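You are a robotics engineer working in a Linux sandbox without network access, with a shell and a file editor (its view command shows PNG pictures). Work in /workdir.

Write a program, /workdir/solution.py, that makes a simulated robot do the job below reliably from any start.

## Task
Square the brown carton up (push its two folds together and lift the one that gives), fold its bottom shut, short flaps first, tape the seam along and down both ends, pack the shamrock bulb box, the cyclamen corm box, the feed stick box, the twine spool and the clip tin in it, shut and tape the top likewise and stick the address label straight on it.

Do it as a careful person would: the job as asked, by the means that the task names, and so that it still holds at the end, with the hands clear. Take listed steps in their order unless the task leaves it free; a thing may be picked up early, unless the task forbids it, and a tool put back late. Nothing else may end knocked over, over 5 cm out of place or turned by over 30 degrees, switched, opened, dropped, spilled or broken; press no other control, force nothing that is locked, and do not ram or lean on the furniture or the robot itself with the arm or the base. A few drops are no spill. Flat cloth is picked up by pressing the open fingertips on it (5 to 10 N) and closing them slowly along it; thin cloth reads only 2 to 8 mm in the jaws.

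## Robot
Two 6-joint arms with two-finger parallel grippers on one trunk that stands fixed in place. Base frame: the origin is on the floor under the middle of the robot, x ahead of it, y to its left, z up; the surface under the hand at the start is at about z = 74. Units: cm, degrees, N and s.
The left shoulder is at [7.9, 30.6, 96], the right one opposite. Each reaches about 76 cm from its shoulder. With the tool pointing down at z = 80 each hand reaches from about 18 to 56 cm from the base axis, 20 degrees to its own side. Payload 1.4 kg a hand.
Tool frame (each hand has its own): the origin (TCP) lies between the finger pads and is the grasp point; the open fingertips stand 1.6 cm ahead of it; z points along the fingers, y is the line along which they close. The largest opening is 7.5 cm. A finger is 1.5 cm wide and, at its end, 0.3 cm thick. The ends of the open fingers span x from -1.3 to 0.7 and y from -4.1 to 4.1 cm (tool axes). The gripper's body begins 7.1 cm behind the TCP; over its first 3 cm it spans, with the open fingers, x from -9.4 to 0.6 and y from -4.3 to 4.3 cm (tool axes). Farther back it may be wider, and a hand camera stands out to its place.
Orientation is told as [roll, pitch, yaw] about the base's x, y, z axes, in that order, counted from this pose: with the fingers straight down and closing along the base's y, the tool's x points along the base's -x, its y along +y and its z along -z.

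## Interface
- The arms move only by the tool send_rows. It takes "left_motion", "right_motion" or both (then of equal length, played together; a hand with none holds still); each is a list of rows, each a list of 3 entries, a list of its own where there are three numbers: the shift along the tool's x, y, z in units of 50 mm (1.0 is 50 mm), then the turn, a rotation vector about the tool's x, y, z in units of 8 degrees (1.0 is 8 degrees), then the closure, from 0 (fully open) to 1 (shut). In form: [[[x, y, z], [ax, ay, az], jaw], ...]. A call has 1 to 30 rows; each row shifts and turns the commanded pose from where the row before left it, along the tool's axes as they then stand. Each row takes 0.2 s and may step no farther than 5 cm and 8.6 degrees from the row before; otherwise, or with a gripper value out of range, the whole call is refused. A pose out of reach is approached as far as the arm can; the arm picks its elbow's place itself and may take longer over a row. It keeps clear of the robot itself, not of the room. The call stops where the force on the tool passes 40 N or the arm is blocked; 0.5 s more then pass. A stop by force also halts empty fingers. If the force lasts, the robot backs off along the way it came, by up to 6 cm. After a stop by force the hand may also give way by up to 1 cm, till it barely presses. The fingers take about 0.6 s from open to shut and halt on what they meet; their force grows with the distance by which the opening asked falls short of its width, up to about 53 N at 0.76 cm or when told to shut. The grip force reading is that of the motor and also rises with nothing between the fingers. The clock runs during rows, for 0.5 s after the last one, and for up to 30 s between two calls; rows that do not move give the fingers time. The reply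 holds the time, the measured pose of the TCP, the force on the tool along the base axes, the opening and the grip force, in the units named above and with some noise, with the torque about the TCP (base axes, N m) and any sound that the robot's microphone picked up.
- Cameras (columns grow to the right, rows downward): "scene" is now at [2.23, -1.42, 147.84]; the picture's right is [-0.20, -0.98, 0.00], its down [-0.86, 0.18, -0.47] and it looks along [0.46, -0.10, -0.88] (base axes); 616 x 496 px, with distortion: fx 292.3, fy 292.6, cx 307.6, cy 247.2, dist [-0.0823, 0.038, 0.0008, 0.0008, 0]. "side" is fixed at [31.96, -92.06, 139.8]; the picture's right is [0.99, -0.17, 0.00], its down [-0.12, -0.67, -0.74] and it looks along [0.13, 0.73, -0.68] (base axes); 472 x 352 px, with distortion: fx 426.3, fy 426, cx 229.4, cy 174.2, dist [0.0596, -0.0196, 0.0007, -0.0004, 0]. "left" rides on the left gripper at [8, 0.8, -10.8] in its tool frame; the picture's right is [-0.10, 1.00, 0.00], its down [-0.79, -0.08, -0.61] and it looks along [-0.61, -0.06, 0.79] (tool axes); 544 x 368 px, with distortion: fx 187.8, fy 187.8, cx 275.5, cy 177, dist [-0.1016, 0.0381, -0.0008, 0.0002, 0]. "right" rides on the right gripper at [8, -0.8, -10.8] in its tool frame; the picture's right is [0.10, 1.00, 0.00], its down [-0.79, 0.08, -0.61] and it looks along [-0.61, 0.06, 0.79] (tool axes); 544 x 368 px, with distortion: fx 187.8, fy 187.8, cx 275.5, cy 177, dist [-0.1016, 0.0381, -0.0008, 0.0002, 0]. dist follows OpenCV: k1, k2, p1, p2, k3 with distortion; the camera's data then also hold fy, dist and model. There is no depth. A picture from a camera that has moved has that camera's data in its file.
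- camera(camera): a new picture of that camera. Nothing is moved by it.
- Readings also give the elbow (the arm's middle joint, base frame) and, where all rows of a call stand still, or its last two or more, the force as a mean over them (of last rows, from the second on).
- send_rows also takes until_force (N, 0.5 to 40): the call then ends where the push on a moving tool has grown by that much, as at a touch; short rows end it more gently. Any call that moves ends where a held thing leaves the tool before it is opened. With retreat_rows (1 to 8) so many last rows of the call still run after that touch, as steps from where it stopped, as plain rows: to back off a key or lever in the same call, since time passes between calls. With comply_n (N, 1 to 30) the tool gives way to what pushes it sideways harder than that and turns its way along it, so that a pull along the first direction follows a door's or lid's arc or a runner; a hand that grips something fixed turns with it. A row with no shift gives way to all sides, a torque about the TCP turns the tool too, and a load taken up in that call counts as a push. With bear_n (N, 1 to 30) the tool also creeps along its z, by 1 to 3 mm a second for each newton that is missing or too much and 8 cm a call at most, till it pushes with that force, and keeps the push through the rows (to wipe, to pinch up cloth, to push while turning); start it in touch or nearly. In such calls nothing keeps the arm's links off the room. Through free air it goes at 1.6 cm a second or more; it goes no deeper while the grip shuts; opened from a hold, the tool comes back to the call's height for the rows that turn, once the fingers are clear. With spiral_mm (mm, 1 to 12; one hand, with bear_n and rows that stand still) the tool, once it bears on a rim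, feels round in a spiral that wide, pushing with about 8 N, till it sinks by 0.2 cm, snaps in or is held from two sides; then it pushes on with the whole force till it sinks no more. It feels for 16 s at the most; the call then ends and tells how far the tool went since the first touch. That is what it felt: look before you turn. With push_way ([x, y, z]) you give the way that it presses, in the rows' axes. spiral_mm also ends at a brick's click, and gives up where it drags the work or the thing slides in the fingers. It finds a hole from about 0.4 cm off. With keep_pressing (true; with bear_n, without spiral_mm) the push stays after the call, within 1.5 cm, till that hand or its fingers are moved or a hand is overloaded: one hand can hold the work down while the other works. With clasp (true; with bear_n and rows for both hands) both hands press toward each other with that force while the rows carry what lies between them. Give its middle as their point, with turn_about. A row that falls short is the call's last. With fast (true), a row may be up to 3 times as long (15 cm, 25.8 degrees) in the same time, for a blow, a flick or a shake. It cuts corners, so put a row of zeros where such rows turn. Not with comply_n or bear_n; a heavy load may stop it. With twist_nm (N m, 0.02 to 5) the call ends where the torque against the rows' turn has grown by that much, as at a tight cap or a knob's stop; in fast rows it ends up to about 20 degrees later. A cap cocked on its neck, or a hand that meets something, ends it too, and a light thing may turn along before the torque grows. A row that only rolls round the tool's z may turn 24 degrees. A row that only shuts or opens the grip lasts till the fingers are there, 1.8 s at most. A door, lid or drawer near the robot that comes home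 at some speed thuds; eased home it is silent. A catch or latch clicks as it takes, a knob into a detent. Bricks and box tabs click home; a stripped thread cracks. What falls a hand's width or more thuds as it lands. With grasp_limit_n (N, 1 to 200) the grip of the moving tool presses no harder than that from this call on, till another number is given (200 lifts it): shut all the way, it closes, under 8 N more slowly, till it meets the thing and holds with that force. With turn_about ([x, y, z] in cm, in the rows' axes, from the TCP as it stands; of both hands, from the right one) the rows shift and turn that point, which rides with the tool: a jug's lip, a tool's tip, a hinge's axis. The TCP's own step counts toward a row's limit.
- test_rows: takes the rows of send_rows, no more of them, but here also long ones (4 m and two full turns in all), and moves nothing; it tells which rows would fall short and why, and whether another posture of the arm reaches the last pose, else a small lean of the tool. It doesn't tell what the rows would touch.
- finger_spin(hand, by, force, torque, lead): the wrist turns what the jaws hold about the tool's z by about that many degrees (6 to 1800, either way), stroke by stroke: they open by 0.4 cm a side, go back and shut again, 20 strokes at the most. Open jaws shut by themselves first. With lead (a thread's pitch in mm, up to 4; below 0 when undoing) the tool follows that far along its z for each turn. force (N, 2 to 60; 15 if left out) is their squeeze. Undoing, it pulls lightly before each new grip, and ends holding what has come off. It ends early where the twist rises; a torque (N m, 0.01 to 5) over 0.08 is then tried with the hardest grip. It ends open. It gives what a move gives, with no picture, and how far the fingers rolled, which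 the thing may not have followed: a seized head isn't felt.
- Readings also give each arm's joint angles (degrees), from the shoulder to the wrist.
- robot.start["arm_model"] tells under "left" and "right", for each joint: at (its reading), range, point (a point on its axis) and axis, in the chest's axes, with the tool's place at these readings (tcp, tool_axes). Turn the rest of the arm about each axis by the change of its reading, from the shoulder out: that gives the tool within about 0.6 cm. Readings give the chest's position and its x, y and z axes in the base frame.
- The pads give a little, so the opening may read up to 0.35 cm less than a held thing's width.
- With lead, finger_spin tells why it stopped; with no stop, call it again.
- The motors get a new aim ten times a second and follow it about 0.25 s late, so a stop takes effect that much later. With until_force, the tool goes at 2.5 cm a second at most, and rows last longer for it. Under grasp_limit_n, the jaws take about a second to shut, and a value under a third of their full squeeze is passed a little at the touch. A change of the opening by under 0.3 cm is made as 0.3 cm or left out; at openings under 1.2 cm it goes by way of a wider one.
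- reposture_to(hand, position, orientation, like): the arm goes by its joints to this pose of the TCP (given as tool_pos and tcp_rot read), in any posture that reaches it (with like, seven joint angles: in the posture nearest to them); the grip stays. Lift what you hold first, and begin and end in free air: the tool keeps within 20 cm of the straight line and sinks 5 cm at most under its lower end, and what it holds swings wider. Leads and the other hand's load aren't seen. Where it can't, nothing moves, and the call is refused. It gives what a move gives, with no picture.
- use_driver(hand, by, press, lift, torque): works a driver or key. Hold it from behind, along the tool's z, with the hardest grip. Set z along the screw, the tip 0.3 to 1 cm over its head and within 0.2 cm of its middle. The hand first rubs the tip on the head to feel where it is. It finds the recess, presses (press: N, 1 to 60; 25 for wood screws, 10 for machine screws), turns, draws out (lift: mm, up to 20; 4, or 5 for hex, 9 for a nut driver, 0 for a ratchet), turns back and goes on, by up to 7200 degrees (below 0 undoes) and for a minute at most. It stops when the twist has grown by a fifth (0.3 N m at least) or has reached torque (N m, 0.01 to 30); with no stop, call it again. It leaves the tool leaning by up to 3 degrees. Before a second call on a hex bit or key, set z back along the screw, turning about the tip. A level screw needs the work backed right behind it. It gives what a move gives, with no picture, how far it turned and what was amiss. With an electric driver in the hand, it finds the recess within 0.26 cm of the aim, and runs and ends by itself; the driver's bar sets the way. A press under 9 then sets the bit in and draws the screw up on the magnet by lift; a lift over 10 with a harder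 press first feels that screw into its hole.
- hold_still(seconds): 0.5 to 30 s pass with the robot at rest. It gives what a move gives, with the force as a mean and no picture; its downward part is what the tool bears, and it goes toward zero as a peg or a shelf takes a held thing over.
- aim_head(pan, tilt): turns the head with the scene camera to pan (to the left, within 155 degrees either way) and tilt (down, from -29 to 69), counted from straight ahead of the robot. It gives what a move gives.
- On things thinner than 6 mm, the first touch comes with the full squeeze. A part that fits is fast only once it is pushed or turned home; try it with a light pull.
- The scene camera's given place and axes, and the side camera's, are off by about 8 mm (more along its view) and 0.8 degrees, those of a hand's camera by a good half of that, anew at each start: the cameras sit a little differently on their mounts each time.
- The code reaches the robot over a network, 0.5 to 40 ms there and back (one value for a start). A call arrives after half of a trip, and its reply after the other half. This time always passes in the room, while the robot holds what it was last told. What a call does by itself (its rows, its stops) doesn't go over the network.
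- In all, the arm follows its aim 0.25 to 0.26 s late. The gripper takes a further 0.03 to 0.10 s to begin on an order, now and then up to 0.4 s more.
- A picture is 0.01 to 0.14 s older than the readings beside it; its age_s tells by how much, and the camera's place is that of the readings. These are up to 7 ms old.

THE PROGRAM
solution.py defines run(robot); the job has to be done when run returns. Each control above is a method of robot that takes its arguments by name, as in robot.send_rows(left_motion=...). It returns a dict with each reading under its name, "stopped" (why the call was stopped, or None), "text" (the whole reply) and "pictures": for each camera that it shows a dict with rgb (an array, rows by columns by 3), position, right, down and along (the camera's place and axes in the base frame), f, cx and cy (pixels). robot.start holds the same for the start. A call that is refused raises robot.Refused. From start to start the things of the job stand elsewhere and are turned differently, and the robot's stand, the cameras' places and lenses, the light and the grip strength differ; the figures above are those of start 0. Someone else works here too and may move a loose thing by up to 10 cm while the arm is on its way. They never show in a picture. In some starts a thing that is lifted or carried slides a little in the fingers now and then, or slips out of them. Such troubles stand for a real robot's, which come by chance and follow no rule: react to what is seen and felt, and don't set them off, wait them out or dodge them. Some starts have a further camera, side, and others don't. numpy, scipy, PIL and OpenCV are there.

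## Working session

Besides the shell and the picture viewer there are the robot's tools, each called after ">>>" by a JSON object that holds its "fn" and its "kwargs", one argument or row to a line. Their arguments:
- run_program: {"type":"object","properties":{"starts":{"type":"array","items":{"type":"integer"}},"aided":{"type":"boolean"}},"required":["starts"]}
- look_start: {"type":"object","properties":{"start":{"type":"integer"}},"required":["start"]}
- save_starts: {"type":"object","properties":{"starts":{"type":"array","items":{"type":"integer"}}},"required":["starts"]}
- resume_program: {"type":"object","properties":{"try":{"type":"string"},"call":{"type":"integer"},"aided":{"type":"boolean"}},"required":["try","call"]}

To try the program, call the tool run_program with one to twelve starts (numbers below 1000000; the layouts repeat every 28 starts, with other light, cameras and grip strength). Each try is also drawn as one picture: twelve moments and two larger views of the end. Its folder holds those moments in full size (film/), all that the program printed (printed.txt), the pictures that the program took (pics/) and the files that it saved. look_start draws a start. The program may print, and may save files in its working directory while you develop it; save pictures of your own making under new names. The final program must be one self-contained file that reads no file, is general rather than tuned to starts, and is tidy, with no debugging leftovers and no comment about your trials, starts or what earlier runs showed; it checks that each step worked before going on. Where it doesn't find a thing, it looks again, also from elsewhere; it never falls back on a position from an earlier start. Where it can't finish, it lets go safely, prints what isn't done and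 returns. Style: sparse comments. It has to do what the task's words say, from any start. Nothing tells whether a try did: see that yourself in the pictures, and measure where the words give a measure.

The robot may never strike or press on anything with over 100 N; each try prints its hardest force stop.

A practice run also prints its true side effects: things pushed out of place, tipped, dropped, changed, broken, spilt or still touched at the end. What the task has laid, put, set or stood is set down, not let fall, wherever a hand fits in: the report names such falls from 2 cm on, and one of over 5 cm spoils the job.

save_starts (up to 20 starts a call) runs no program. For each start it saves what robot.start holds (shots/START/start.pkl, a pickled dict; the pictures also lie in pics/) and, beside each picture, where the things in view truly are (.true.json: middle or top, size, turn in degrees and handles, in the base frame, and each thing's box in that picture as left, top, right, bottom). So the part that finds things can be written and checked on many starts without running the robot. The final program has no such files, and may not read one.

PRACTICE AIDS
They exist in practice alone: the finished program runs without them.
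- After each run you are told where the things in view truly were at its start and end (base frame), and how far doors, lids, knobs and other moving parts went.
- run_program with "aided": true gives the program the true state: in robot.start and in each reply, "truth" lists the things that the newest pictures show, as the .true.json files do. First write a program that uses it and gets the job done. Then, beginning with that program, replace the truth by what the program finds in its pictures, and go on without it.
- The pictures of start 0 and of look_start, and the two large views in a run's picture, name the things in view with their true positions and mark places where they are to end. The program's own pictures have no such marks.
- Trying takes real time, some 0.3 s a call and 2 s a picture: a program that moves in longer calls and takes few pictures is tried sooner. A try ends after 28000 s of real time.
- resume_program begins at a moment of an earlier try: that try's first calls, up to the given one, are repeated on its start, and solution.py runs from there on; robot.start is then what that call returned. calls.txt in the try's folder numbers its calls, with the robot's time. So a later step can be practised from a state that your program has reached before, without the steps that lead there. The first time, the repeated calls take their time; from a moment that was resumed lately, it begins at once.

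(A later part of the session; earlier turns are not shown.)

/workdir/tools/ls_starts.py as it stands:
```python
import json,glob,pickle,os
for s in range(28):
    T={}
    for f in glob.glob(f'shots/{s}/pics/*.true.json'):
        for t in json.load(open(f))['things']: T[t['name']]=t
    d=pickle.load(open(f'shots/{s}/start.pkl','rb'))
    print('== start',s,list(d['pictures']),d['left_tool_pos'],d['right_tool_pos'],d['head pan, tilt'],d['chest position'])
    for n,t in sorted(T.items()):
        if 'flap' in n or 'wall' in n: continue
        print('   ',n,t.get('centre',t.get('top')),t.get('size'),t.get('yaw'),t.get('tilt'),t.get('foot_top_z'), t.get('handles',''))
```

View /workdir/v/scene.png

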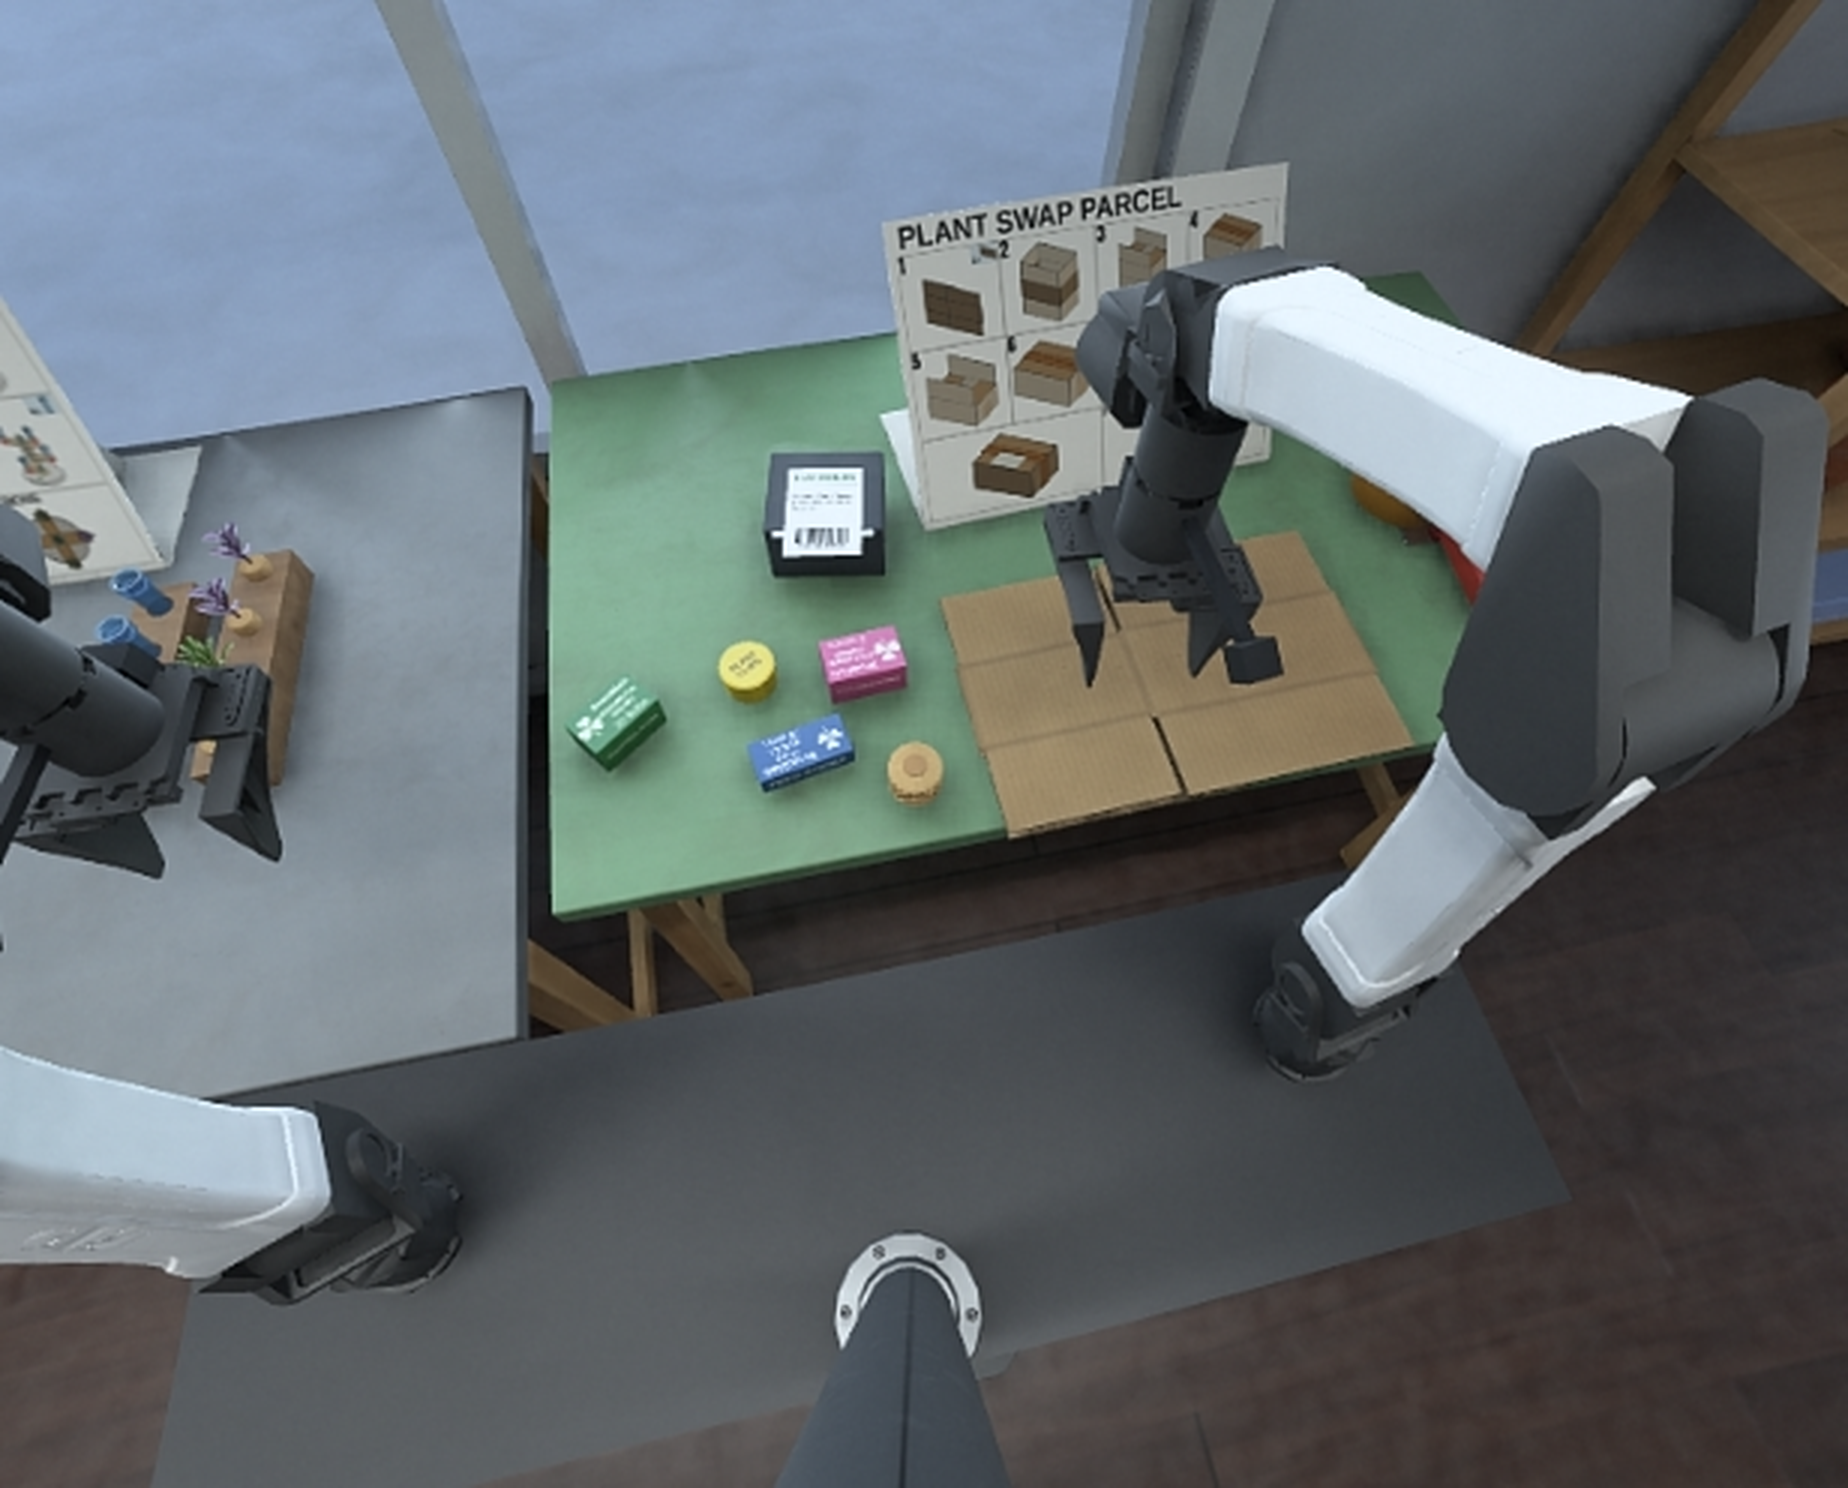

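View /workdir/v/side.png

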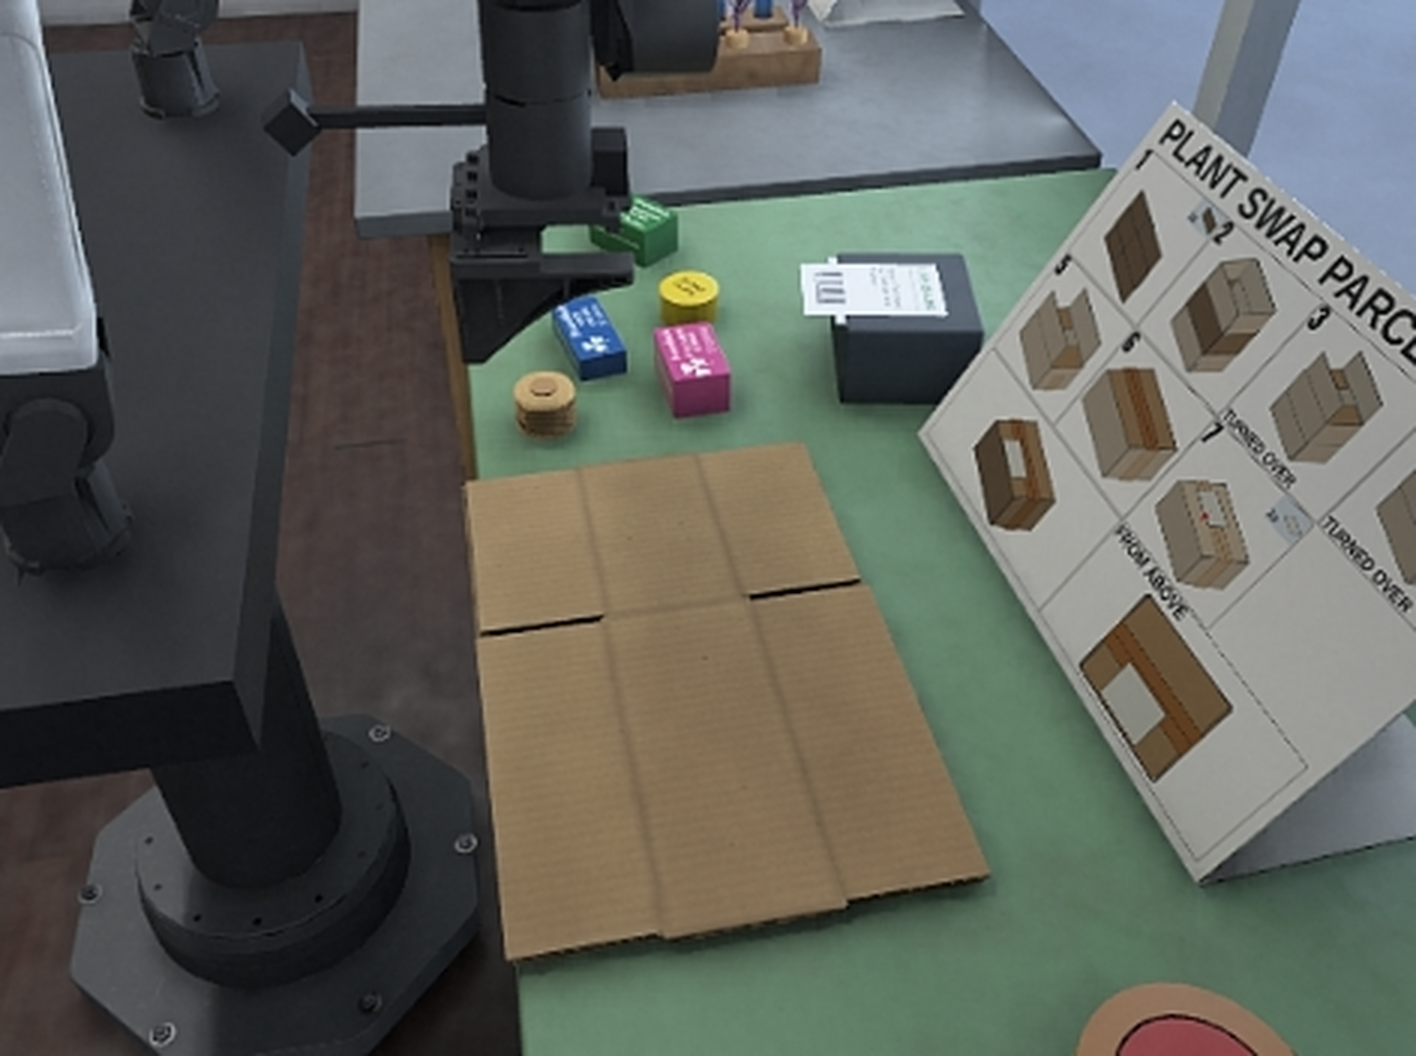

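```bash
cd /workdir; python3 tools/ls_starts.py | tail -n +150 | grep -v -E "plantlet|vial|cutting"; python3 - <<'E'
import json,glob
names={}
for f in glob.glob('shots/*/pics/*.true.json'):
    for t in json.load(open(f))['things']: names.setdefault(t['name'],[]).append((f.split('/')[1],t))
for n,v in names.items(): print(n,len(v), v[0][1] if 'tape' in n else '')
E
python3 - <<'E'
from PIL import Image
for g in range(2):
    W=Image.new('RGB',(616*3,360*4))
    for i in range(12):
        im=Image.open(f'/workdir/shots/{g*12+i+1}/pics/000_scene.png').crop((0,0,616,360))
        W.paste(im,((i%3)*616,(i//3)*360))
    W.save(f'/workdir/v/m{g}.png')
E
```

```text
    feed stick box [40.0, 29.7, 75.2] [9.0, 4.2, 2.4] -144.0 0 [74.0, 76.4] 
    shamrock bulb box [37.4, 8.5, 76.0] [7.5, 4.8, 4.0] 97.0 0 [74.0, 78.0] 
    twine spool [67.3, 21.8, 75.9] [4.8, 4.8, 3.8] 0.0 0 [74.0, 77.8] 
== start 16 ['scene', 'right', 'left', 'side'] [30.55, 13.54, 99.77] [30.91, -12.62, 95.89] [-4.5, 61.8] [-0.0, -0.01, 96.0]
    address label [54.0, 4.0, 81.5] [7.6, 11.4, 0.0] -90.0 0 [81.4, 81.6] 
    brown carton inside [40.0, -16.5, 82.8] [22.8, 15.8] -90.0 None None 
    clip tin [62.3, 23.8, 75.5] [5.4, 5.4, 3.0] -35.0 0 [74.0, 77.0] 
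    cyclamen corm box [34.1, 4.7, 76.0] [7.5, 4.8, 4.0] 95.0 0 [74.0, 78.0] 
    feed stick box [36.4, 13.0, 75.2] [9.0, 4.2, 2.4] 169.0 0 [74.0, 76.4] 
    label feeder [56.6, 4.0, 77.7] [12.0, 11.8, 7.5] -90.0 0 [74.0, 81.5] 
    shamrock bulb box [43.5, 22.0, 76.0] [7.5, 4.8, 4.0] -70.0 0 [74.0, 78.0] 
    twine spool [28.9, 22.0, 75.9] [4.8, 4.8, 3.8] -28.0 0 [74.0, 77.8] 
== start 17 ['scene', 'right', 'left', 'side'] [28.97, 42.07, 95.63] [34.27, -19.74, 95.88] [-12.9, 60.7] [-0.01, 0.0, 96.0]
    address label [55.5, -0.6, 81.5] [7.6, 11.4, 0.0] -92.0 0 [81.4, 81.6] 
    brown carton [37.0, -25.3, 74.2] [24.0, 10.1, 0.4] -65.0 0 [74.0, 74.3] 
    brown carton inside [33.0, -27.1, 82.8] [22.8, 15.8] -65.0 None None 
    clip tin [52.7, 21.3, 75.5] [5.4, 5.4, 3.0] -60.0 0 [74.0, 77.0] 
    cyclamen corm box [47.6, 2.2, 76.0] [7.5, 4.8, 4.0] -96.0 0 [74.0, 78.0] 
    feed stick box [38.8, 18.5, 75.2] [9.0, 4.2, 2.4] -75.0 0 [74.0, 76.4] 
    shamrock bulb box [33.4, 3.9, 76.0] [7.5, 4.8, 4.0] 38.0 0 [74.0, 78.0] 
    twine spool [54.7, 11.4, 75.9] [4.8, 4.8, 3.8] -32.0 0 [74.0, 77.8] 
== start 18 ['scene', 'right', 'left', 'side'] [26.24, 46.58, 95.84] [31.4, -12.13, 95.96] [0.3, 53.1] [-0.0, 0.0, 96.01]
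    address label [62.4, 5.9, 81.5] [7.6, 11.4, 0.0] -81.0 0 [81.4, 81.6] 
    brown carton inside [49.9, -18.8, 82.8] [22.8, 15.8] -76.0 None None 
    clip tin [66.7, 26.4, 75.5] [5.4, 5.4, 3.0] -101.0 0 [74.0, 77.0] 
    cyclamen corm box [47.9, 12.9, 76.0] [7.5, 4.8, 4.0] -21.0 0 [74.0, 78.0] 
    feed stick box [53.2, 30.1, 75.2] [9.0, 4.2, 2.4] 91.0 0 [74.0, 76.4] 
    shamrock bulb box [43.4, 1.2, 76.0] [7.5, 4.8, 4.0] 180.0 0 [74.0, 78.0] 
    twine spool [42.2, 30.3, 75.9] [4.8, 4.8, 3.8] -59.0 0 [74.0, 77.8] 
== start 19 ['scene', 'right', 'left', 'side'] [25.38, 46.86, 101.5] [32.12, -9.42, 95.87] [-2.0, 58.2] [-0.01, 0.01, 95.99]
    address label [64.0, 7.5, 81.5] [7.6, 11.4, 0.0] -94.0 0 [81.4, 81.6] 
    brown carton inside [45.4, -13.6, 82.8] [22.8, 15.8] -109.0 None None 
    clip tin [62.7, 19.9, 75.5] [5.4, 5.4, 3.0] -96.0 0 [74.0, 77.0] 
    cyclamen corm box [49.1, 16.0, 76.0] [7.5, 4.8, 4.0] 179.0 0 [74.0, 78.0] 
    feed stick box [52.7, 29.8, 75.2] [9.0, 4.2, 2.4] 97.0 0 [74.0, 76.4] 
    shamrock bulb box [43.8, 25.5, 76.0] [7.5, 4.8, 4.0] 74.0 0 [74.0, 78.0] 
    twine spool [44.0, 6.3, 75.9] [4.8, 4.8, 3.8] 12.0 0 [74.0, 77.8] 
== start 20 ['scene', 'right', 'left', 'side'] [30.64, 37.97, 95.71] [32.89, -27.23, 95.98] [-8.1, 53.0] [-0.01, 0.01, 95.99]
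    address label [54.7, -6.9, 81.5] [7.6, 11.4, 0.0] -94.0 0 [81.4, 81.6] 
    brown carton [43.8, -32.2, 74.2] [24.0, 10.1, 0.4] -67.0 0 [74.0, 74.3] 
    brown carton inside [39.7, -33.9, 82.8] [22.8, 15.8] -67.0 None None 
    clip tin [69.2, 1.3, 75.5] [5.4, 5.4, 3.0] 109.0 0 [74.0, 77.0] 
    cyclamen corm box [38.2, -8.5, 76.0] [7.5, 4.8, 4.0] 27.0 0 [74.0, 78.0] 
    feed stick box [48.0, 12.9, 75.2] [9.0, 4.2, 2.4] 5.0 0 [74.0, 76.4] 
    shamrock bulb box [29.1, -13.1, 76.0] [7.5, 4.8, 4.0] 96.0 0 [74.0, 78.0] 
    twine spool [40.4, 5.5, 75.9] [4.8, 4.8, 3.8] -137.0 0 [74.0, 77.8] 
== start 21 ['scene', 'right', 'left', 'side'] [26.19, 46.09, 101.44] [30.04, -14.55, 100.66] [4.9, 57.2] [-0.02, 0.0, 96.0]
    address label [61.2, 5.9, 81.5] [7.6, 11.4, 0.0] -97.0 0 [81.4, 81.6] 
    brown carton inside [50.2, -15.2, 82.8] [22.8, 15.8] -111.0 None None 
    clip tin [64.6, 23.7, 75.5] [5.4, 5.4, 3.0] -169.0 0 [74.0, 77.0] 
    cyclamen corm box [50.5, 27.1, 76.0] [7.5, 4.8, 4.0] 91.0 0 [74.0, 78.0] 
    feed stick box [36.7, 5.6, 75.2] [9.0, 4.2, 2.4] -57.0 0 [74.0, 76.4] 
    shamrock bulb box [49.9, 7.9, 76.0] [7.5, 4.8, 4.0] -165.0 0 [74.0, 78.0] 
    twine spool [45.7, 17.3, 75.9] [4.8, 4.8, 3.8] 85.0 0 [74.0, 77.8] 
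== start 22 ['scene', 'right', 'left', 'side'] [28.58, 42.64, 98.95] [31.7, -23.48, 100.78] [-12.1, 57.6] [0.01, -0.01, 95.99]
    address label [54.0, -1.0, 81.5] [7.6, 11.4, 0.0] -90.0 0 [81.4, 81.6] 
    brown carton inside [40.0, -21.5, 82.8] [22.8, 15.8] -90.0 None None 
    clip tin [60.2, 10.9, 75.5] [5.4, 5.4, 3.0] 3.0 0 [74.0, 77.0] 
    cyclamen corm box [43.8, -2.7, 76.0] [7.5, 4.8, 4.0] 130.0 0 [74.0, 78.0] 
    feed stick box [31.0, 14.8, 75.2] [9.0, 4.2, 2.4] 34.0 0 [74.0, 76.4] 
    shamrock bulb box [32.6, 2.1, 76.0] [7.5, 4.8, 4.0] -173.0 0 [74.0, 78.0] 
    twine spool [43.9, 17.0, 75.9] [4.8, 4.8, 3.8] 64.0 0 [74.0, 77.8] 
== start 23 ['scene', 'right', 'left', 'side'] [22.96, 50.12, 95.76] [32.28, -9.14, 95.85] [14.4, 59.7] [0.02, -0.01, 95.98]
    address label [56.1, 13.2, 81.5] [7.6, 11.4, 0.0] -105.0 0 [81.4, 81.6] 
    brown carton [39.5, -8.0, 74.2] [24.0, 10.1, 0.4] -71.0 0 [74.0, 74.3] 
    brown carton inside [35.3, -9.5, 82.8] [22.8, 15.8] -71.0 None None 
    clip tin [56.2, 25.7, 75.5] [5.4, 5.4, 3.0] -61.0 0 [74.0, 77.0] 
    cyclamen corm box [31.7, 14.5, 76.0] [7.5, 4.8, 4.0] 91.0 0 [74.0, 78.0] 
    feed stick box [39.5, 18.7, 75.2] [9.0, 4.2, 2.4] 87.0 0 [74.0, 76.4] 
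    shamrock bulb box [34.4, 37.1, 76.0] [7.5, 4.8, 4.0] 129.0 0 [74.0, 78.0] 
    twine spool [44.5, 32.8, 75.9] [4.8, 4.8, 3.8] -45.0 0 [74.0, 77.8] 
== start 24 ['scene', 'right', 'left', 'side'] [28.29, 43.46, 96.3] [34.69, -19.03, 95.85] [1.8, 53.3] [-0.01, -0.01, 96.0]
    address label [52.7, 3.1, 81.5] [7.6, 11.4, 0.0] -112.0 0 [81.4, 81.6] 
    brown carton [40.5, -20.9, 74.2] [24.0, 10.1, 0.4] -92.0 0 [74.0, 74.3] 
    brown carton inside [36.0, -20.8, 82.8] [22.8, 15.8] -92.0 None None 
    clip tin [25.1, 18.6, 75.5] [5.4, 5.4, 3.0] 91.0 0 [74.0, 77.0] 
    cyclamen corm box [40.1, 0.9, 76.0] [7.5, 4.8, 4.0] -140.0 0 [74.0, 78.0] 
    feed stick box [40.1, 26.4, 75.2] [9.0, 4.2, 2.4] -155.0 0 [74.0, 76.4] 
    shamrock bulb box [26.9, 2.4, 76.0] [7.5, 4.8, 4.0] 89.0 0 [74.0, 78.0] 
    twine spool [37.2, 11.4, 75.9] [4.8, 4.8, 3.8] -105.0 0 [74.0, 77.8] 
== start 25 ['scene', 'right', 'left', 'side'] [28.36, 43.53, 95.82] [33.53, -20.93, 99.25] [-5.1, 56.7] [0.01, 0.0, 96.01]
    address label [55.4, 5.4, 81.5] [7.6, 11.4, 0.0] -101.0 0 [81.4, 81.6] 
    brown carton [49.6, -24.2, 74.2] [24.0, 10.1, 0.4] -70.0 0 [74.0, 74.3] 
    brown carton inside [45.4, -25.8, 82.8] [22.8, 15.8] -70.0 None None 
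    clip tin [39.7, -5.6, 75.5] [5.4, 5.4, 3.0] 16.0 0 [74.0, 77.0] 
    cyclamen corm box [72.7, 14.5, 76.0] [7.5, 4.8, 4.0] 65.0 0 [74.0, 78.0] 
    feed stick box [39.6, 26.8, 75.2] [9.0, 4.2, 2.4] 88.0 0 [74.0, 76.4] 
    shamrock bulb box [45.1, 9.9, 76.0] [7.5, 4.8, 4.0] 62.0 0 [74.0, 78.0] 
    twine spool [59.6, 18.9, 75.9] [4.8, 4.8, 3.8] 159.0 0 [74.0, 77.8] 
== start 26 ['scene', 'right', 'left', 'side'] [31.15, 54.16, 95.88] [26.16, -7.6, 99.57] [-1.8, 61.5] [-0.0, 0.01, 96.01]
    address label [54.0, 9.0, 81.5] [7.6, 11.4, 0.0] -90.0 0 [81.4, 81.6] 
    brown carton inside [40.0, -11.5, 82.8] [22.8, 15.8] -90.0 None None 
    clip tin [64.7, 22.4, 75.5] [5.4, 5.4, 3.0] -34.0 0 [74.0, 77.0] 
    cyclamen corm box [53.1, 26.8, 76.0] [7.5, 4.8, 4.0] -66.0 0 [74.0, 78.0] 
    feed stick box [42.3, 6.1, 75.2] [9.0, 4.2, 2.4] 45.0 0 [74.0, 76.4] 
    shamrock bulb box [29.8, 9.8, 76.0] [7.5, 4.8, 4.0] 135.0 0 [74.0, 78.0] 
    twine spool [41.9, 28.6, 75.9] [4.8, 4.8, 3.8] 108.0 0 [74.0, 77.8] 
== start 27 ['scene', 'right', 'left', 'side'] [25.86, 47.2, 100.51] [31.25, -10.71, 95.88] [-6.3, 59.9] [-0.01, 0.02, 95.99]
    address label [59.9, 4.5, 81.5] [7.6, 11.4, 0.0] -92.0 0 [81.4, 81.6] 
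    brown carton inside [45.1, -14.2, 82.8] [22.8, 15.8] -89.0 None None 
    clip tin [69.3, 18.8, 75.5] [5.4, 5.4, 3.0] -114.0 0 [74.0, 77.0] 
    cyclamen corm box [64.0, 28.0, 76.0] [7.5, 4.8, 4.0] -97.0 0 [74.0, 78.0] 
    feed stick box [47.8, 24.0, 75.2] [9.0, 4.2, 2.4] -131.0 0 [74.0, 76.4] 
    shamrock bulb box [48.0, 11.1, 76.0] [7.5, 4.8, 4.0] 163.0 0 [74.0, 78.0] 
    twine spool [61.0, 16.8, 75.9] [4.8, 4.8, 3.8] 116.0 0 [74.0, 77.8] 
shamrock bulb box 112 
brown carton inside 112 
cyclamen corm box 112 
feed stick box 112 
twine spool 112 
clip tin 112 
address label 112 
brown carton left bottom flap 112 
brown carton front bottom flap 112 
brown carton left wall 112 
brown carton back bottom flap 112 
brown carton right bottom flap 68 
brown carton back wall 84 
brown carton left top flap 92 
brown carton front top flap 68 
spider plantlet 104 
brown carton 52 
brown carton back top flap 12 
label feeder 20 
brown carton right wall 28 
blue vial 8 
cuttings block 8 
purple cutting 8 
```

View /workdir/v/m0.png

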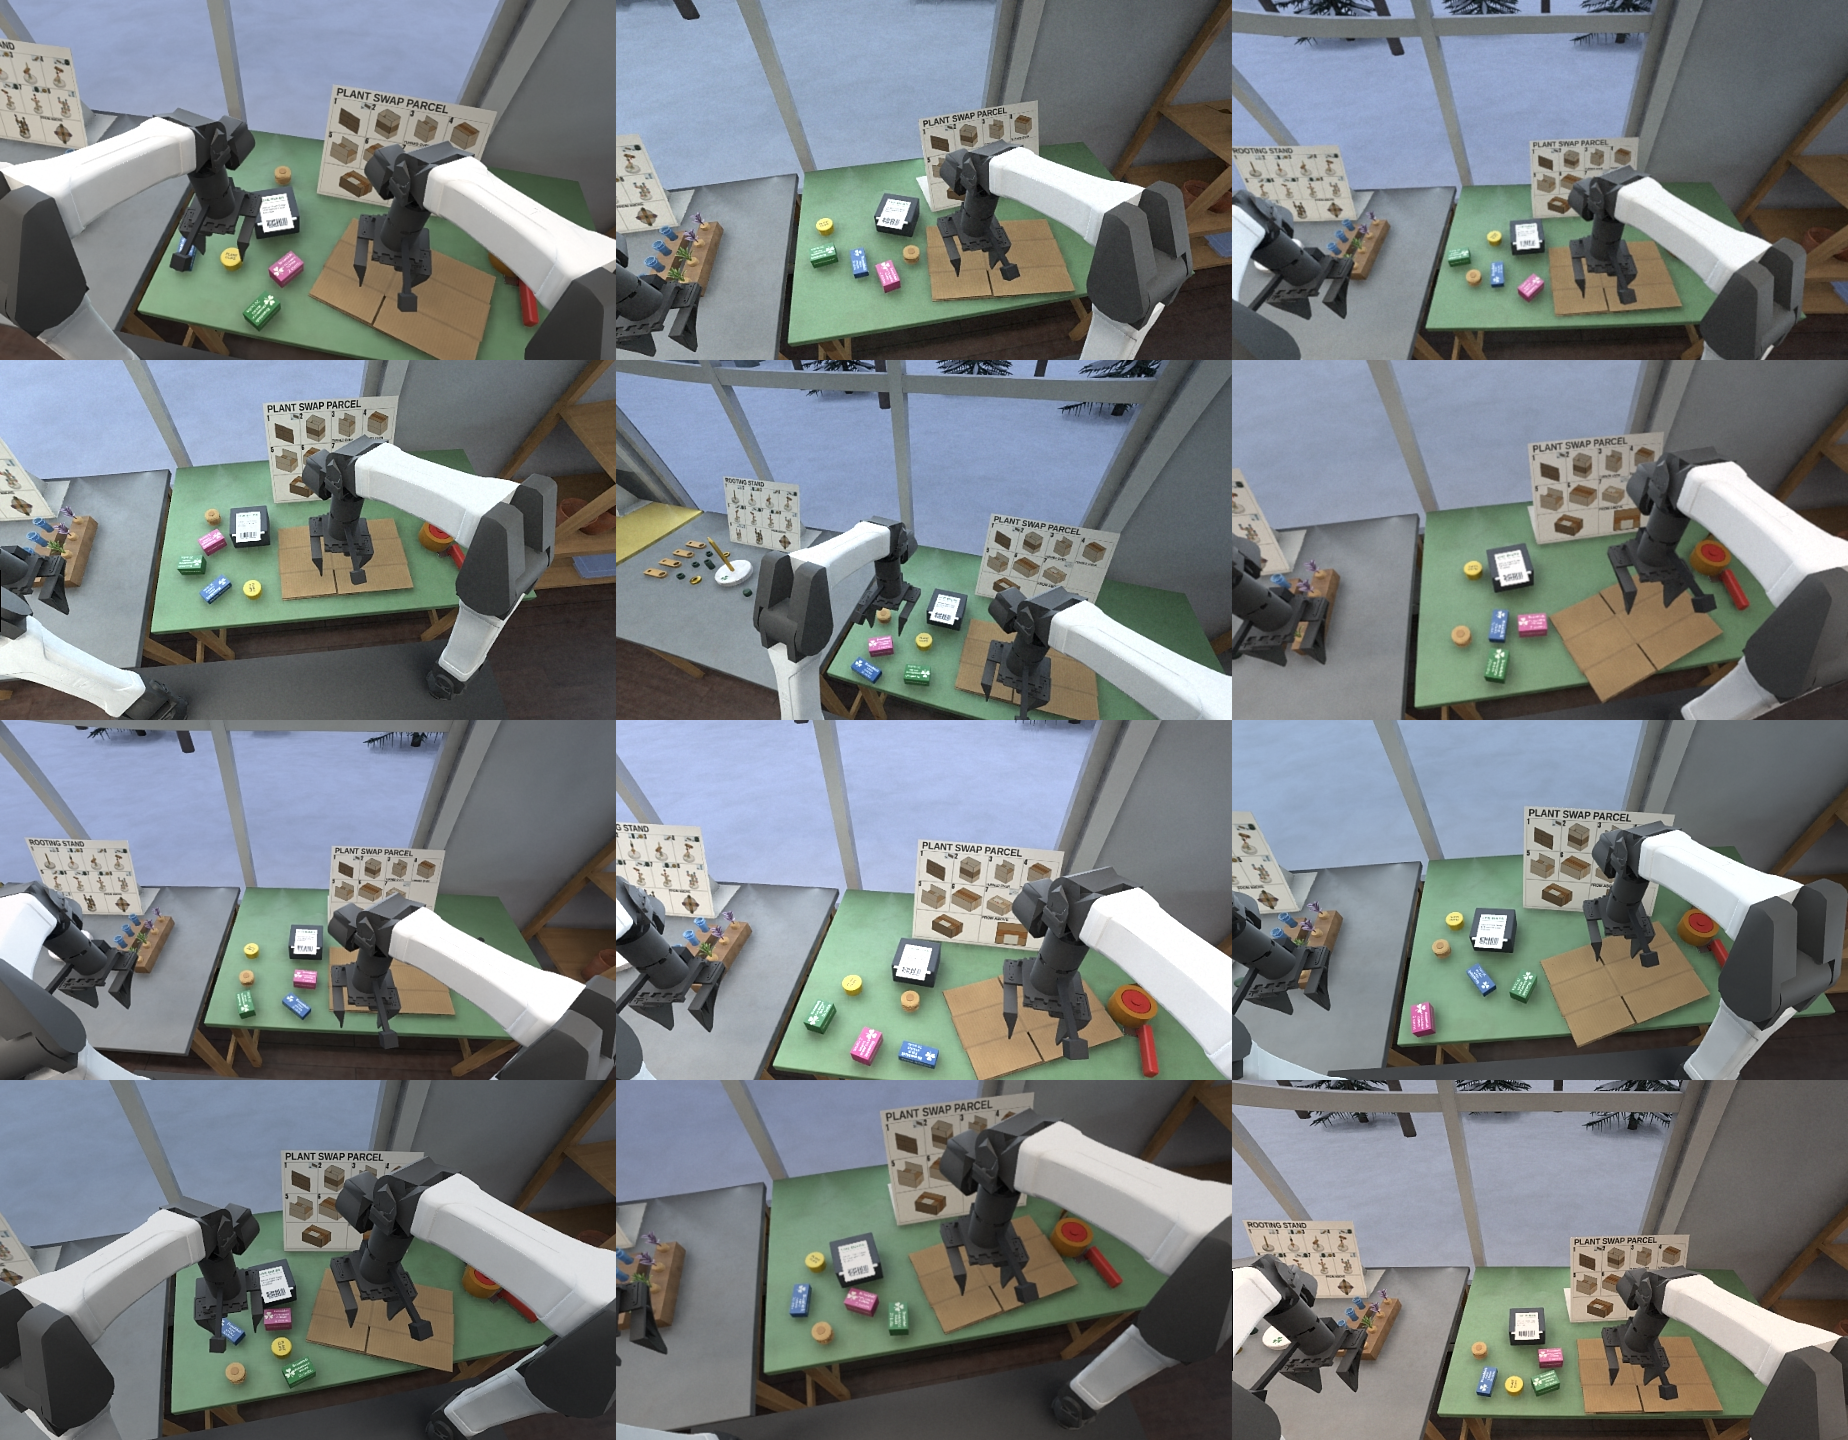

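```bash
cd /workdir; cat > solution.py <<'E'
import numpy as np, time, os
from scipy.spatial.transform import Rotation as Rot
R0=np.diag([-1.,1,-1])
def rpy(r,p,y): return Rot.from_euler('xyz',[r,p,y],degrees=True).as_matrix()@R0
def pose(r,h): return np.array(r[h+'_tool_pos']),rpy(*r[h+'_tcp_rot'])
def rows(p0,Ra,p1,Rb,jaw):
    rv=Rot.from_matrix(Ra.T@Rb).as_rotvec()
    n=int(max(1,np.ceil(np.linalg.norm(p1-p0)/3),np.ceil(np.degrees(np.linalg.norm(rv))/7)))
    out=[];R=Ra
    for i in range(n):
        out.append([list(R.T@(p1-p0)/n/5),list(np.degrees(rv)/n/8),jaw]); R=R@Rot.from_rotvec(rv/n).as_matrix()
    return out
def run(robot):
    r=robot.start
    print(os.getcwd(), [m for m in dir(robot) if not m.startswith('_')])
    cmd={h:pose(r,h) for h in('left','right')}
    def go(h,p,R,jaw=0):
        nonlocal r
        p=np.array(p,float)
        rs=rows(*cmd[h],p,R,jaw)
        t=time.time()
        r=robot.send_rows(**{h+'_motion':rs}); cmd[h]=(p,R)
        print('want',p,len(rs),'real',time.time()-t,list(r['pictures']));print(r['text'])
    go('right',[45,-25,100],rpy(0,-30,0))
    robot.camera(camera='right')
    go('right',[55,-25,95],rpy(0,-45,0))
    robot.camera(camera='right')
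    go('right',[45,-45,98],rpy(0,0,0))
    go('right',[52,-60,88],rpy(0,25,0))
    robot.camera(camera='right')
    go('right',[45,-60,84],rpy(0,0,0))
    robot.camera(camera='right')
    go('right',[45,-52,82],rpy(0,0,-60))
    robot.camera(camera='right')
    go('right',[45,-52,100],rpy(0,0,0))
    go('right',[15,-60,105],rpy(0,0,-45))
    r=robot.aim_head(pan=-25,tilt=50);print(r['text'],list(r['pictures']))
    robot.camera(camera='scene')
    print(robot.test_rows(right_motion=[[[0,0,-10],[0,0,0],0]]))
    r=robot.hold_still(seconds=1);print(r['text'])
E
```

```text
(no output)
```

>>> {"fn": "run_program", "kwargs": {
  "starts": [0],
  "aided": true
}}

```text
start 0: the program ran to its end; ended at 18 s after 17 calls; force stops 0; side effects: none; picture: runs/003_start0/film.png
truly, at the start (base frame, cm): brown carton middle [42.2, -27.3, 74.2], turned -89.0 degrees; shamrock bulb box middle [46.5, 17.8, 76.0], turned -52.0 degrees; brown carton inside top [37.8, -27.4, 82.8], turned -89.0 degrees; cyclamen corm box middle [48.0, -6.2, 76.0], turned 93.0 degrees; feed stick box middle [40.2, 1.1, 75.2], turned 100.0 degrees; twine spool middle [35.6, -8.7, 75.9], turned -150.0 degrees; clip tin middle [49.7, 4.9, 75.5], turned -59.0 degrees; address label middle [63.3, -5.1, 81.5], turned -101.0 degrees; brown carton left bottom flap middle [33.2, -24.0, 74.9], turned to 0.0 degrees (shut 90.0, open 0.0); brown carton front bottom flap middle [32.8, -27.5, 74.2], turned to 0.0 degrees (shut 90.0, open 0.0); brown carton left wall middle [42.1, -23.8, 74.9], turned to 2.0 degrees (shut 90.0, open 0.0); brown carton back bottom flap middle [33.1, -44.5, 75.2], turned to 0.0 degrees (shut 90.0, open 0.0); brown carton left top flap middle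 [51.1, -23.7, 74.9], turned to 0.0 degrees (shut 90.0, open 0.0); spider plantlet middle [49.9, 53.3, 79.8], turned 90.0 degrees; brown carton front top flap middle [51.6, -27.2, 74.2], turned to 0.0 degrees (shut 90.0, open 0.0); brown carton back wall middle [42.5, -44.3, 75.2], turned to 178.0 degrees (shut 90.0, open 0.0)
truly, at the end (base frame, cm): brown carton middle [42.2, -27.3, 74.2], turned -89.0 degrees; shamrock bulb box middle [46.5, 17.8, 76.0], turned -52.0 degrees; brown carton inside top [37.8, -27.4, 82.8], turned -89.0 degrees; cyclamen corm box middle [48.0, -6.2, 76.0], turned 93.0 degrees; feed stick box middle [40.2, 1.1, 75.2], turned 100.0 degrees; twine spool middle [35.6, -8.7, 75.9], turned -150.0 degrees; clip tin middle [49.7, 4.9, 75.5], turned -59.0 degrees; address label middle [63.3, -5.1, 81.5], turned -101.0 degrees; brown carton back bottom flap middle [33.1, -44.5, 75.2], turned to 0.0 degrees (shut 90.0, open 0.0); brown carton right bottom flap middle [33.6, -48.0, 74.5], turned to -0.0 degrees (shut 90.0, open 0.0); spider plantlet middle [56.9, 53.3, 79.8], turned 90.0 degrees; brown carton front bottom flap middle [32.8, -27.5, 74.2], turned to 0.0 degrees (shut 90.0, open 0.0); blue vial middle [51.5, 64.0, 78.1], turned 90.0 degrees; brown carton left bottom flap middle [33.2, -24.0, 74.9], turned to 0.0 degrees (shut 90.0, open 0.0); cuttings block middle [60.5, 53.5, 76.1], turned -90.0 degrees; brown carton back wall middle [42.5, -44.3, 75.2], turned to 178.0 degrees (shut 90.0, open 0.0)
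truly, parts that move: brown carton left bottom flap turns from 90 (shut) to 0 (open) degrees: 0 at the start, 0 to 0 on the way, 0 at the end; brown carton front bottom flap turns from 90 (shut) to 0 (open) degrees: 0 at the start, 0 to 0 on the way, 0 at the end; brown carton left wall turns from 90 (shut) to 0 (open) degrees: 2 at the start, 2 to 2 on the way, 2 at the end; brown carton back bottom flap turns from 90 (shut) to 0 (open) degrees: 0 at the start, 0 to 0 on the way, 0 at the end; brown carton left top flap turns from 90 (shut) to 0 (open) degrees: 0 at the start, 0 to 0 on the way, 0 at the end; brown carton front top flap turns from 90 (shut) to 0 (open) degrees: 0 at the start, 0 to 0 on the way, 0 at the end; brown carton back wall turns from 90 (shut) to 0 (open) degrees: 178 at the start, 178 to 178 on the way, 178 at the end; brown carton back top flap turns from 90 (shut) to 0 (open) degrees: 0 at the start, 0 to 0 on the way, 0 at the end
9.7, 4.9, 75.5], 'size': [5.4, 5.4, 3.0], 'yaw': -59.0, 'tilt': 0, 'foot_top_z': [74.0, 77.0]}, {'name': 'address label', 'centre': [63.3, -5.1, 81.5], 'size': [7.6, 11.4, 0.0], 'yaw': -101.0, 'tilt': 0, 'foot_top_z': [81.4, 81.6]}, {'name': 'brown carton back bottom flap', 'centre': [33.1, -44.5, 75.2], 'handles': [[29.7, -48.5, 75.2]], 'moves': 'turns', 'axis': [0.02, -1.0, 0.0], 'pivot': [37.5, -44.4, 75.2], 'now': 0.0, 'shut_open': [90.0, 0.0]}, {'name': 'brown carton right bottom flap', 'centre': [33.6, -48.0, 74.5], 'handles': [[30.1, -45.3, 74.4]], 'moves': 'turns', 'axis': [-0.02, 1.0, -0.03], 'pivot': [37.9, -47.9, 74.5], 'now': -0.0, 'shut_open': [90.0, 0.0]}, {'name': 'spider plantlet', 'centre': [56.9, 53.3, 79.8], 'size': [4.5, 4.8, 10.3], 'yaw': 90.0, 'tilt': 0, 'foot_top_z': [74.7, 85.0]}, {'name':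 'brown carton front bottom flap', 'centre': [32.8, -27.5, 74.2], 'handles': [[29.3, -23.7, 74.2]], 'moves': 'turns', 'axis': [-0.02, 1.0, 0.0], 'pivot': [37.1, -27.4, 74.2], 'now': 0.0, 'shut_open': [90.0, 0.0]}, {'name': 'blue vial', 'centre': [51.5, 64.0, 78.1], 'size': [3.0, 2.9, 7.2], 'yaw': 90.0, 'tilt': 0, 'foot_top_z': [74.5, 81.7]}, {'name': 'brown carton left bottom flap', 'centre': [33.2, -24.0, 74.9], 'handles': [[29.7, -26.8, 75.0]], 'moves': 'turns', 'axis': [0.02, -1.0, 0.03], 'pivot': [37.5, -23.9, 74.9], 'now': 0.0, 'shut_open': [90.0, 0.0]}, {'name': 'cuttings block', 'centre': [60.5, 53.5, 76.1], 'size': [5.6, 26.0, 4.2], 'yaw': -90.0, 'tilt': 0, 'foot_top_z': [74.0, 78.2]}, {'name': 'brown carton back wall', 'centre': [42.5, -44.3, 75.2], 'moves': 'turns', 'axis': [-1.0, -0.02, 0.0], 'pivot': [42.7, -56.3, 75.0], 'now': 178.0, 'shut_open': [90.0, 0.0]}], 'pictures': {}}
clock: 17.6
left_tool_pos: [29.84, 39.73, 95.66]
left_tcp_rot: [1.0, 0.6, 0.1]
left_ft_force: [0.0, 0.0, 0.5]
left_mean force: [-0.41, 0.04, -0.02]
left_torque: [-0.01, 0.0, 0.0]
left_opening: 7.5
left_gripper_force: 0.1
left_joint angles: [-18.4, 6.3, 0.0, 103.4, 70.6, 91.2, -18.2]
left_elbow: [10.71, 31.51, 122.2]
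right_tool_pos: [5.22, -43.22, 94.29]
right_tcp_rot: [20.8, -20.2, -48.6]
right_ft_force: [0.3, 0.7, -0.6]
right_mean force: [0.3, 0.45, -0.32]
right_torque: [-0.02, -0.02, -0.01]
right_opening: 7.5
right_gripper_force: 0.0
right_joint angles: [-110.4, -18.5, 0.0, 129.9, 79.0, 63.1, -68.0]
right_elbow: [8.2, -24.0, 121.01]
chest position: [0.01, -0.01, 96.0]
chest axes: [[1.0, 0.0, 0.0], [0.0, 1.0, 0.0], [0.0, 0.0, 1.0]]
head pan, tilt: [-25.0, 50.0]
```

```bash
cd /workdir; ls -R runs/003_start0; cat runs/003_start0/calls.txt; grep -v -E "^left_|chest|head pan" runs/003_start0/printed.txt | cut -c1-600
```

```text
runs/003_start0:
calls.txt
film
film.png
pics
printed.txt
solution.py

runs/003_start0/film:
00_0s.png
01_0s.png
02_5s.png
03_5s.png
04_5s.png
05_12s.png
06_12s.png
07_16s.png
08_16s.png
09_16s.png
10_18s.png
11_18s.png

runs/003_start0/pics:
000_left.json
000_left.png
000_right.json
000_right.png
000_scene.json
000_scene.png
000_side.json
000_side.png
002_right.json
002_right.png
004_right.json
004_right.png
008_right.json
008_right.png
010_right.json
010_right.png
012_right.json
012_right.png
017_scene.json
017_scene.png
1 1.6 s send_rows
2 1.6 s camera
3 2.9 s send_rows
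4 3.0 s camera
5 5.1 s send_rows
6 5.9 s send_rows
7 5.9 s camera
8 7.3 s send_rows
9 7.3 s camera
10 9.7 s send_rows
11 9.7 s camera
12 12.0 s send_rows
13 14.8 s send_rows
14 16.0 s aim_head
15 16.0 s camera
16 16.1 s test_rows
17 17.6 s hold_still
/workdir/runs/003_start0 ['Refused', 'start']
want [ 45. -25. 100.] 5 real 0.9867298603057861 []
clock: 1.6
right_tool_pos: [44.73, -24.65, 99.89]
right_tcp_rot: [0.2, -29.6, 0.3]
right_ft_force: [-1.5, 0.1, -0.2]
right_torque: [0.01, 0.05, 0.01]
right_opening: 7.5
right_gripper_force: 0.1
right_joint angles: [8.7, 8.4, 0.0, 93.4, 48.8, 93.9, 7.3]
right_elbow: [11.81, -29.11, 122.09]
right joints allow a turn about the tool's z of: [110.0, -130.0]
want [ 55. -25.  95.] 4 real 0.6161904335021973 []
clock: 2.9
right_tool_pos: [54.85, -24.68, 95.22]
right_tcp_rot: [0.4, -44.8, -0.1]
right_ft_force: [-4.2, -0.8, -1.8]
right_torque: [0.02, 0.03, -0.05]
right_opening: 7.5
right_gripper_force: 0.2
right_joint angles: [7.4, 19.4, 0.0, 97.0, 19.0, 94.8, 5.3]
right_elbow: [16.71, -28.6, 120.92]
right joints allow a turn about the tool's z of: [110.0, -120.0]
want [ 45. -45.  98.] 8 real 1.1568965911865234 []
clock: 5.1
right_tool_pos: [47.03, -43.53, 97.42]
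right_tcp_rot: [-0.8, -7.1, 0.0]
right_ft_force: [3.3, 0.2, 0.8]
right_torque: [-0.06, -0.15, -0.04]
right_opening: 7.5
right_gripper_force: 0.0
right_joint angles: [-17.0, 43.1, 0.0, 45.6, 84.2, 88.7, -17.0]
right_elbow: [25.2, -35.9, 115.31]
right hand out of reach, approached as far as the arm can: row 8 (row 8: joint 4 at its end (1 is at the shoulder); short by 1.9 cm and 4.0 degrees)
right joints allow a turn about the tool's z of: [140.0, -100.0]
want [ 52. -60.  88.] 7 real 0.6687028408050537 []
clock: 5.9
right_tool_pos: [47.38, -43.74, 97.38]
right_tcp_rot: [-1.0, -7.6, 0.1]
right_ft_force: [-0.5, 0.6, -1.4]
right_torque: [-0.07, -0.18, -0.04]
right_opening: 7.5
right_gripper_force: 0.0
right_joint angles: [-17.2, 43.8, 0.0, 44.5, 84.1, 88.7, -17.1]
right_elbow: [25.4, -36.01, 115.11]
right hand out of reach, approached as far as the arm can: row 1 (row 1: joint 4 at its end (1 is at the shoulder); short by 2.4 cm and 3.0 degrees)
right joints allow a turn about the tool's z of: [140.0, -100.0]
want [ 45. -60.  84.] 4 real 0.8233387470245361 []
clock: 7.3
right_tool_pos: [41.86, -43.46, 90.29]
right_tcp_rot: [-0.3, -28.4, 0.1]
right_ft_force: [4.0, -1.3, 0.3]
right_torque: [0.0, 0.06, -0.03]
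right_opening: 7.5
right_gripper_force: 0.1
right_joint angles: [-22.8, 11.7, 0.0, 111.0, 30.6, 79.6, -20.4]
right_elbow: [12.8, -32.9, 121.8]
right joints allow a turn about the tool's z of: [140.0, -100.0]
want [ 45. -52.  82.] 9 real 1.3479509353637695 []
clock: 9.7
right_tool_pos: [42.58, -35.51, 88.23]
right_tcp_rot: [25.1, -13.9, -62.8]
right_ft_force: [-0.1, -0.6, 0.8]
right_torque: [0.0, 0.07, 0.06]
right_opening: 7.5
right_gripper_force: 0.0
right_joint angles: [-17.0, 9.1, 0.0, 122.0, 21.5, 81.9, 44.7]
right_elbow: [11.88, -31.82, 122.09]
right joints allow a turn about the tool's z of: [70.0, -170.0]
want [ 45. -52. 100.] 9 real 1.3840453624725342 []
clock: 12.0
right_tool_pos: [34.04, -35.61, 104.17]
right_tcp_rot: [0.1, -28.4, -0.2]
right_ft_force: [-1.5, -0.7, -2.6]
right_torque: [0.04, -0.11, -0.03]
right_opening: 7.5
right_gripper_force: 0.1
right_joint angles: [-13.2, -11.7, 0.0, 102.7, 61.3, 83.7, -11.5]
right_elbow: [2.69, -29.2, 121.81]
right joints allow a turn about the tool's z of: [140.0, -110.0]
want [ 15. -60. 105.] 11 real 1.7990741729736328 []
clock: 14.8
right_tool_pos: [5.22, -43.23, 94.31]
right_tcp_rot: [20.8, -20.2, -48.6]
right_ft_force: [0.7, 2.8, -0.5]
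right_torque: [-0.03, -0.03, -0.01]
right_opening: 7.5
right_gripper_force: 0.0
right_joint angles: [-110.4, -18.6, 0.0, 129.9, 79.0, 63.1, -68.0]
right_elbow: [8.2, -24.0, 121.01]
right joints allow a turn about the tool's z of: [160.0, -40.0]
clock: 16.0
right_tool_pos: [5.22, -43.22, 94.29]
right_tcp_rot: [20.8, -20.2, -48.6]
right_ft_force: [-0.6, 0.7, -0.3]
right_torque: [-0.02, -0.02, 0.0]
right_opening: 7.5
right_gripper_force: 0.0
right_joint angles: [-110.4, -18.5, 0.0, 129.9, 79.0, 63.1, -68.0]
right_elbow: [8.2, -24.0, 121.01]
{'stopped': None, 'text': 'right hand would fall short: row 1 (row 1: joint 4 at its end (1 is at the shoulder); short by 46.6 cm and 0.0 degrees; no clear posture reaches the last pose from here)', 'right hand would fall short': 'row 1 (row 1: joint 4 at its end (1 is at the shoulder); short by 46.6 cm and 0.0 degrees; no clear posture reaches the last pose from here)', 'truth': [{'name': 'brown carton', 'centre': [42.2, -27.3, 74.2], 'size': [24.0, 10.1, 0.4], 'yaw': -89.0, 'tilt': 0, 'foot_top_z': [74.0, 74.3]}, {'name': 'shamrock bulb box', 'centre': [46.5, 17.8, 76.0], 'size': [7.5, 4.8, 
clock: 17.6
right_tool_pos: [5.22, -43.22, 94.29]
right_tcp_rot: [20.8, -20.2, -48.6]
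right_ft_force: [0.3, 0.7, -0.6]
right_mean force: [0.3, 0.45, -0.32]
right_torque: [-0.02, -0.02, -0.01]
right_opening: 7.5
right_gripper_force: 0.0
right_joint angles: [-110.4, -18.5, 0.0, 129.9, 79.0, 63.1, -68.0]
right_elbow: [8.2, -24.0, 121.01]
```

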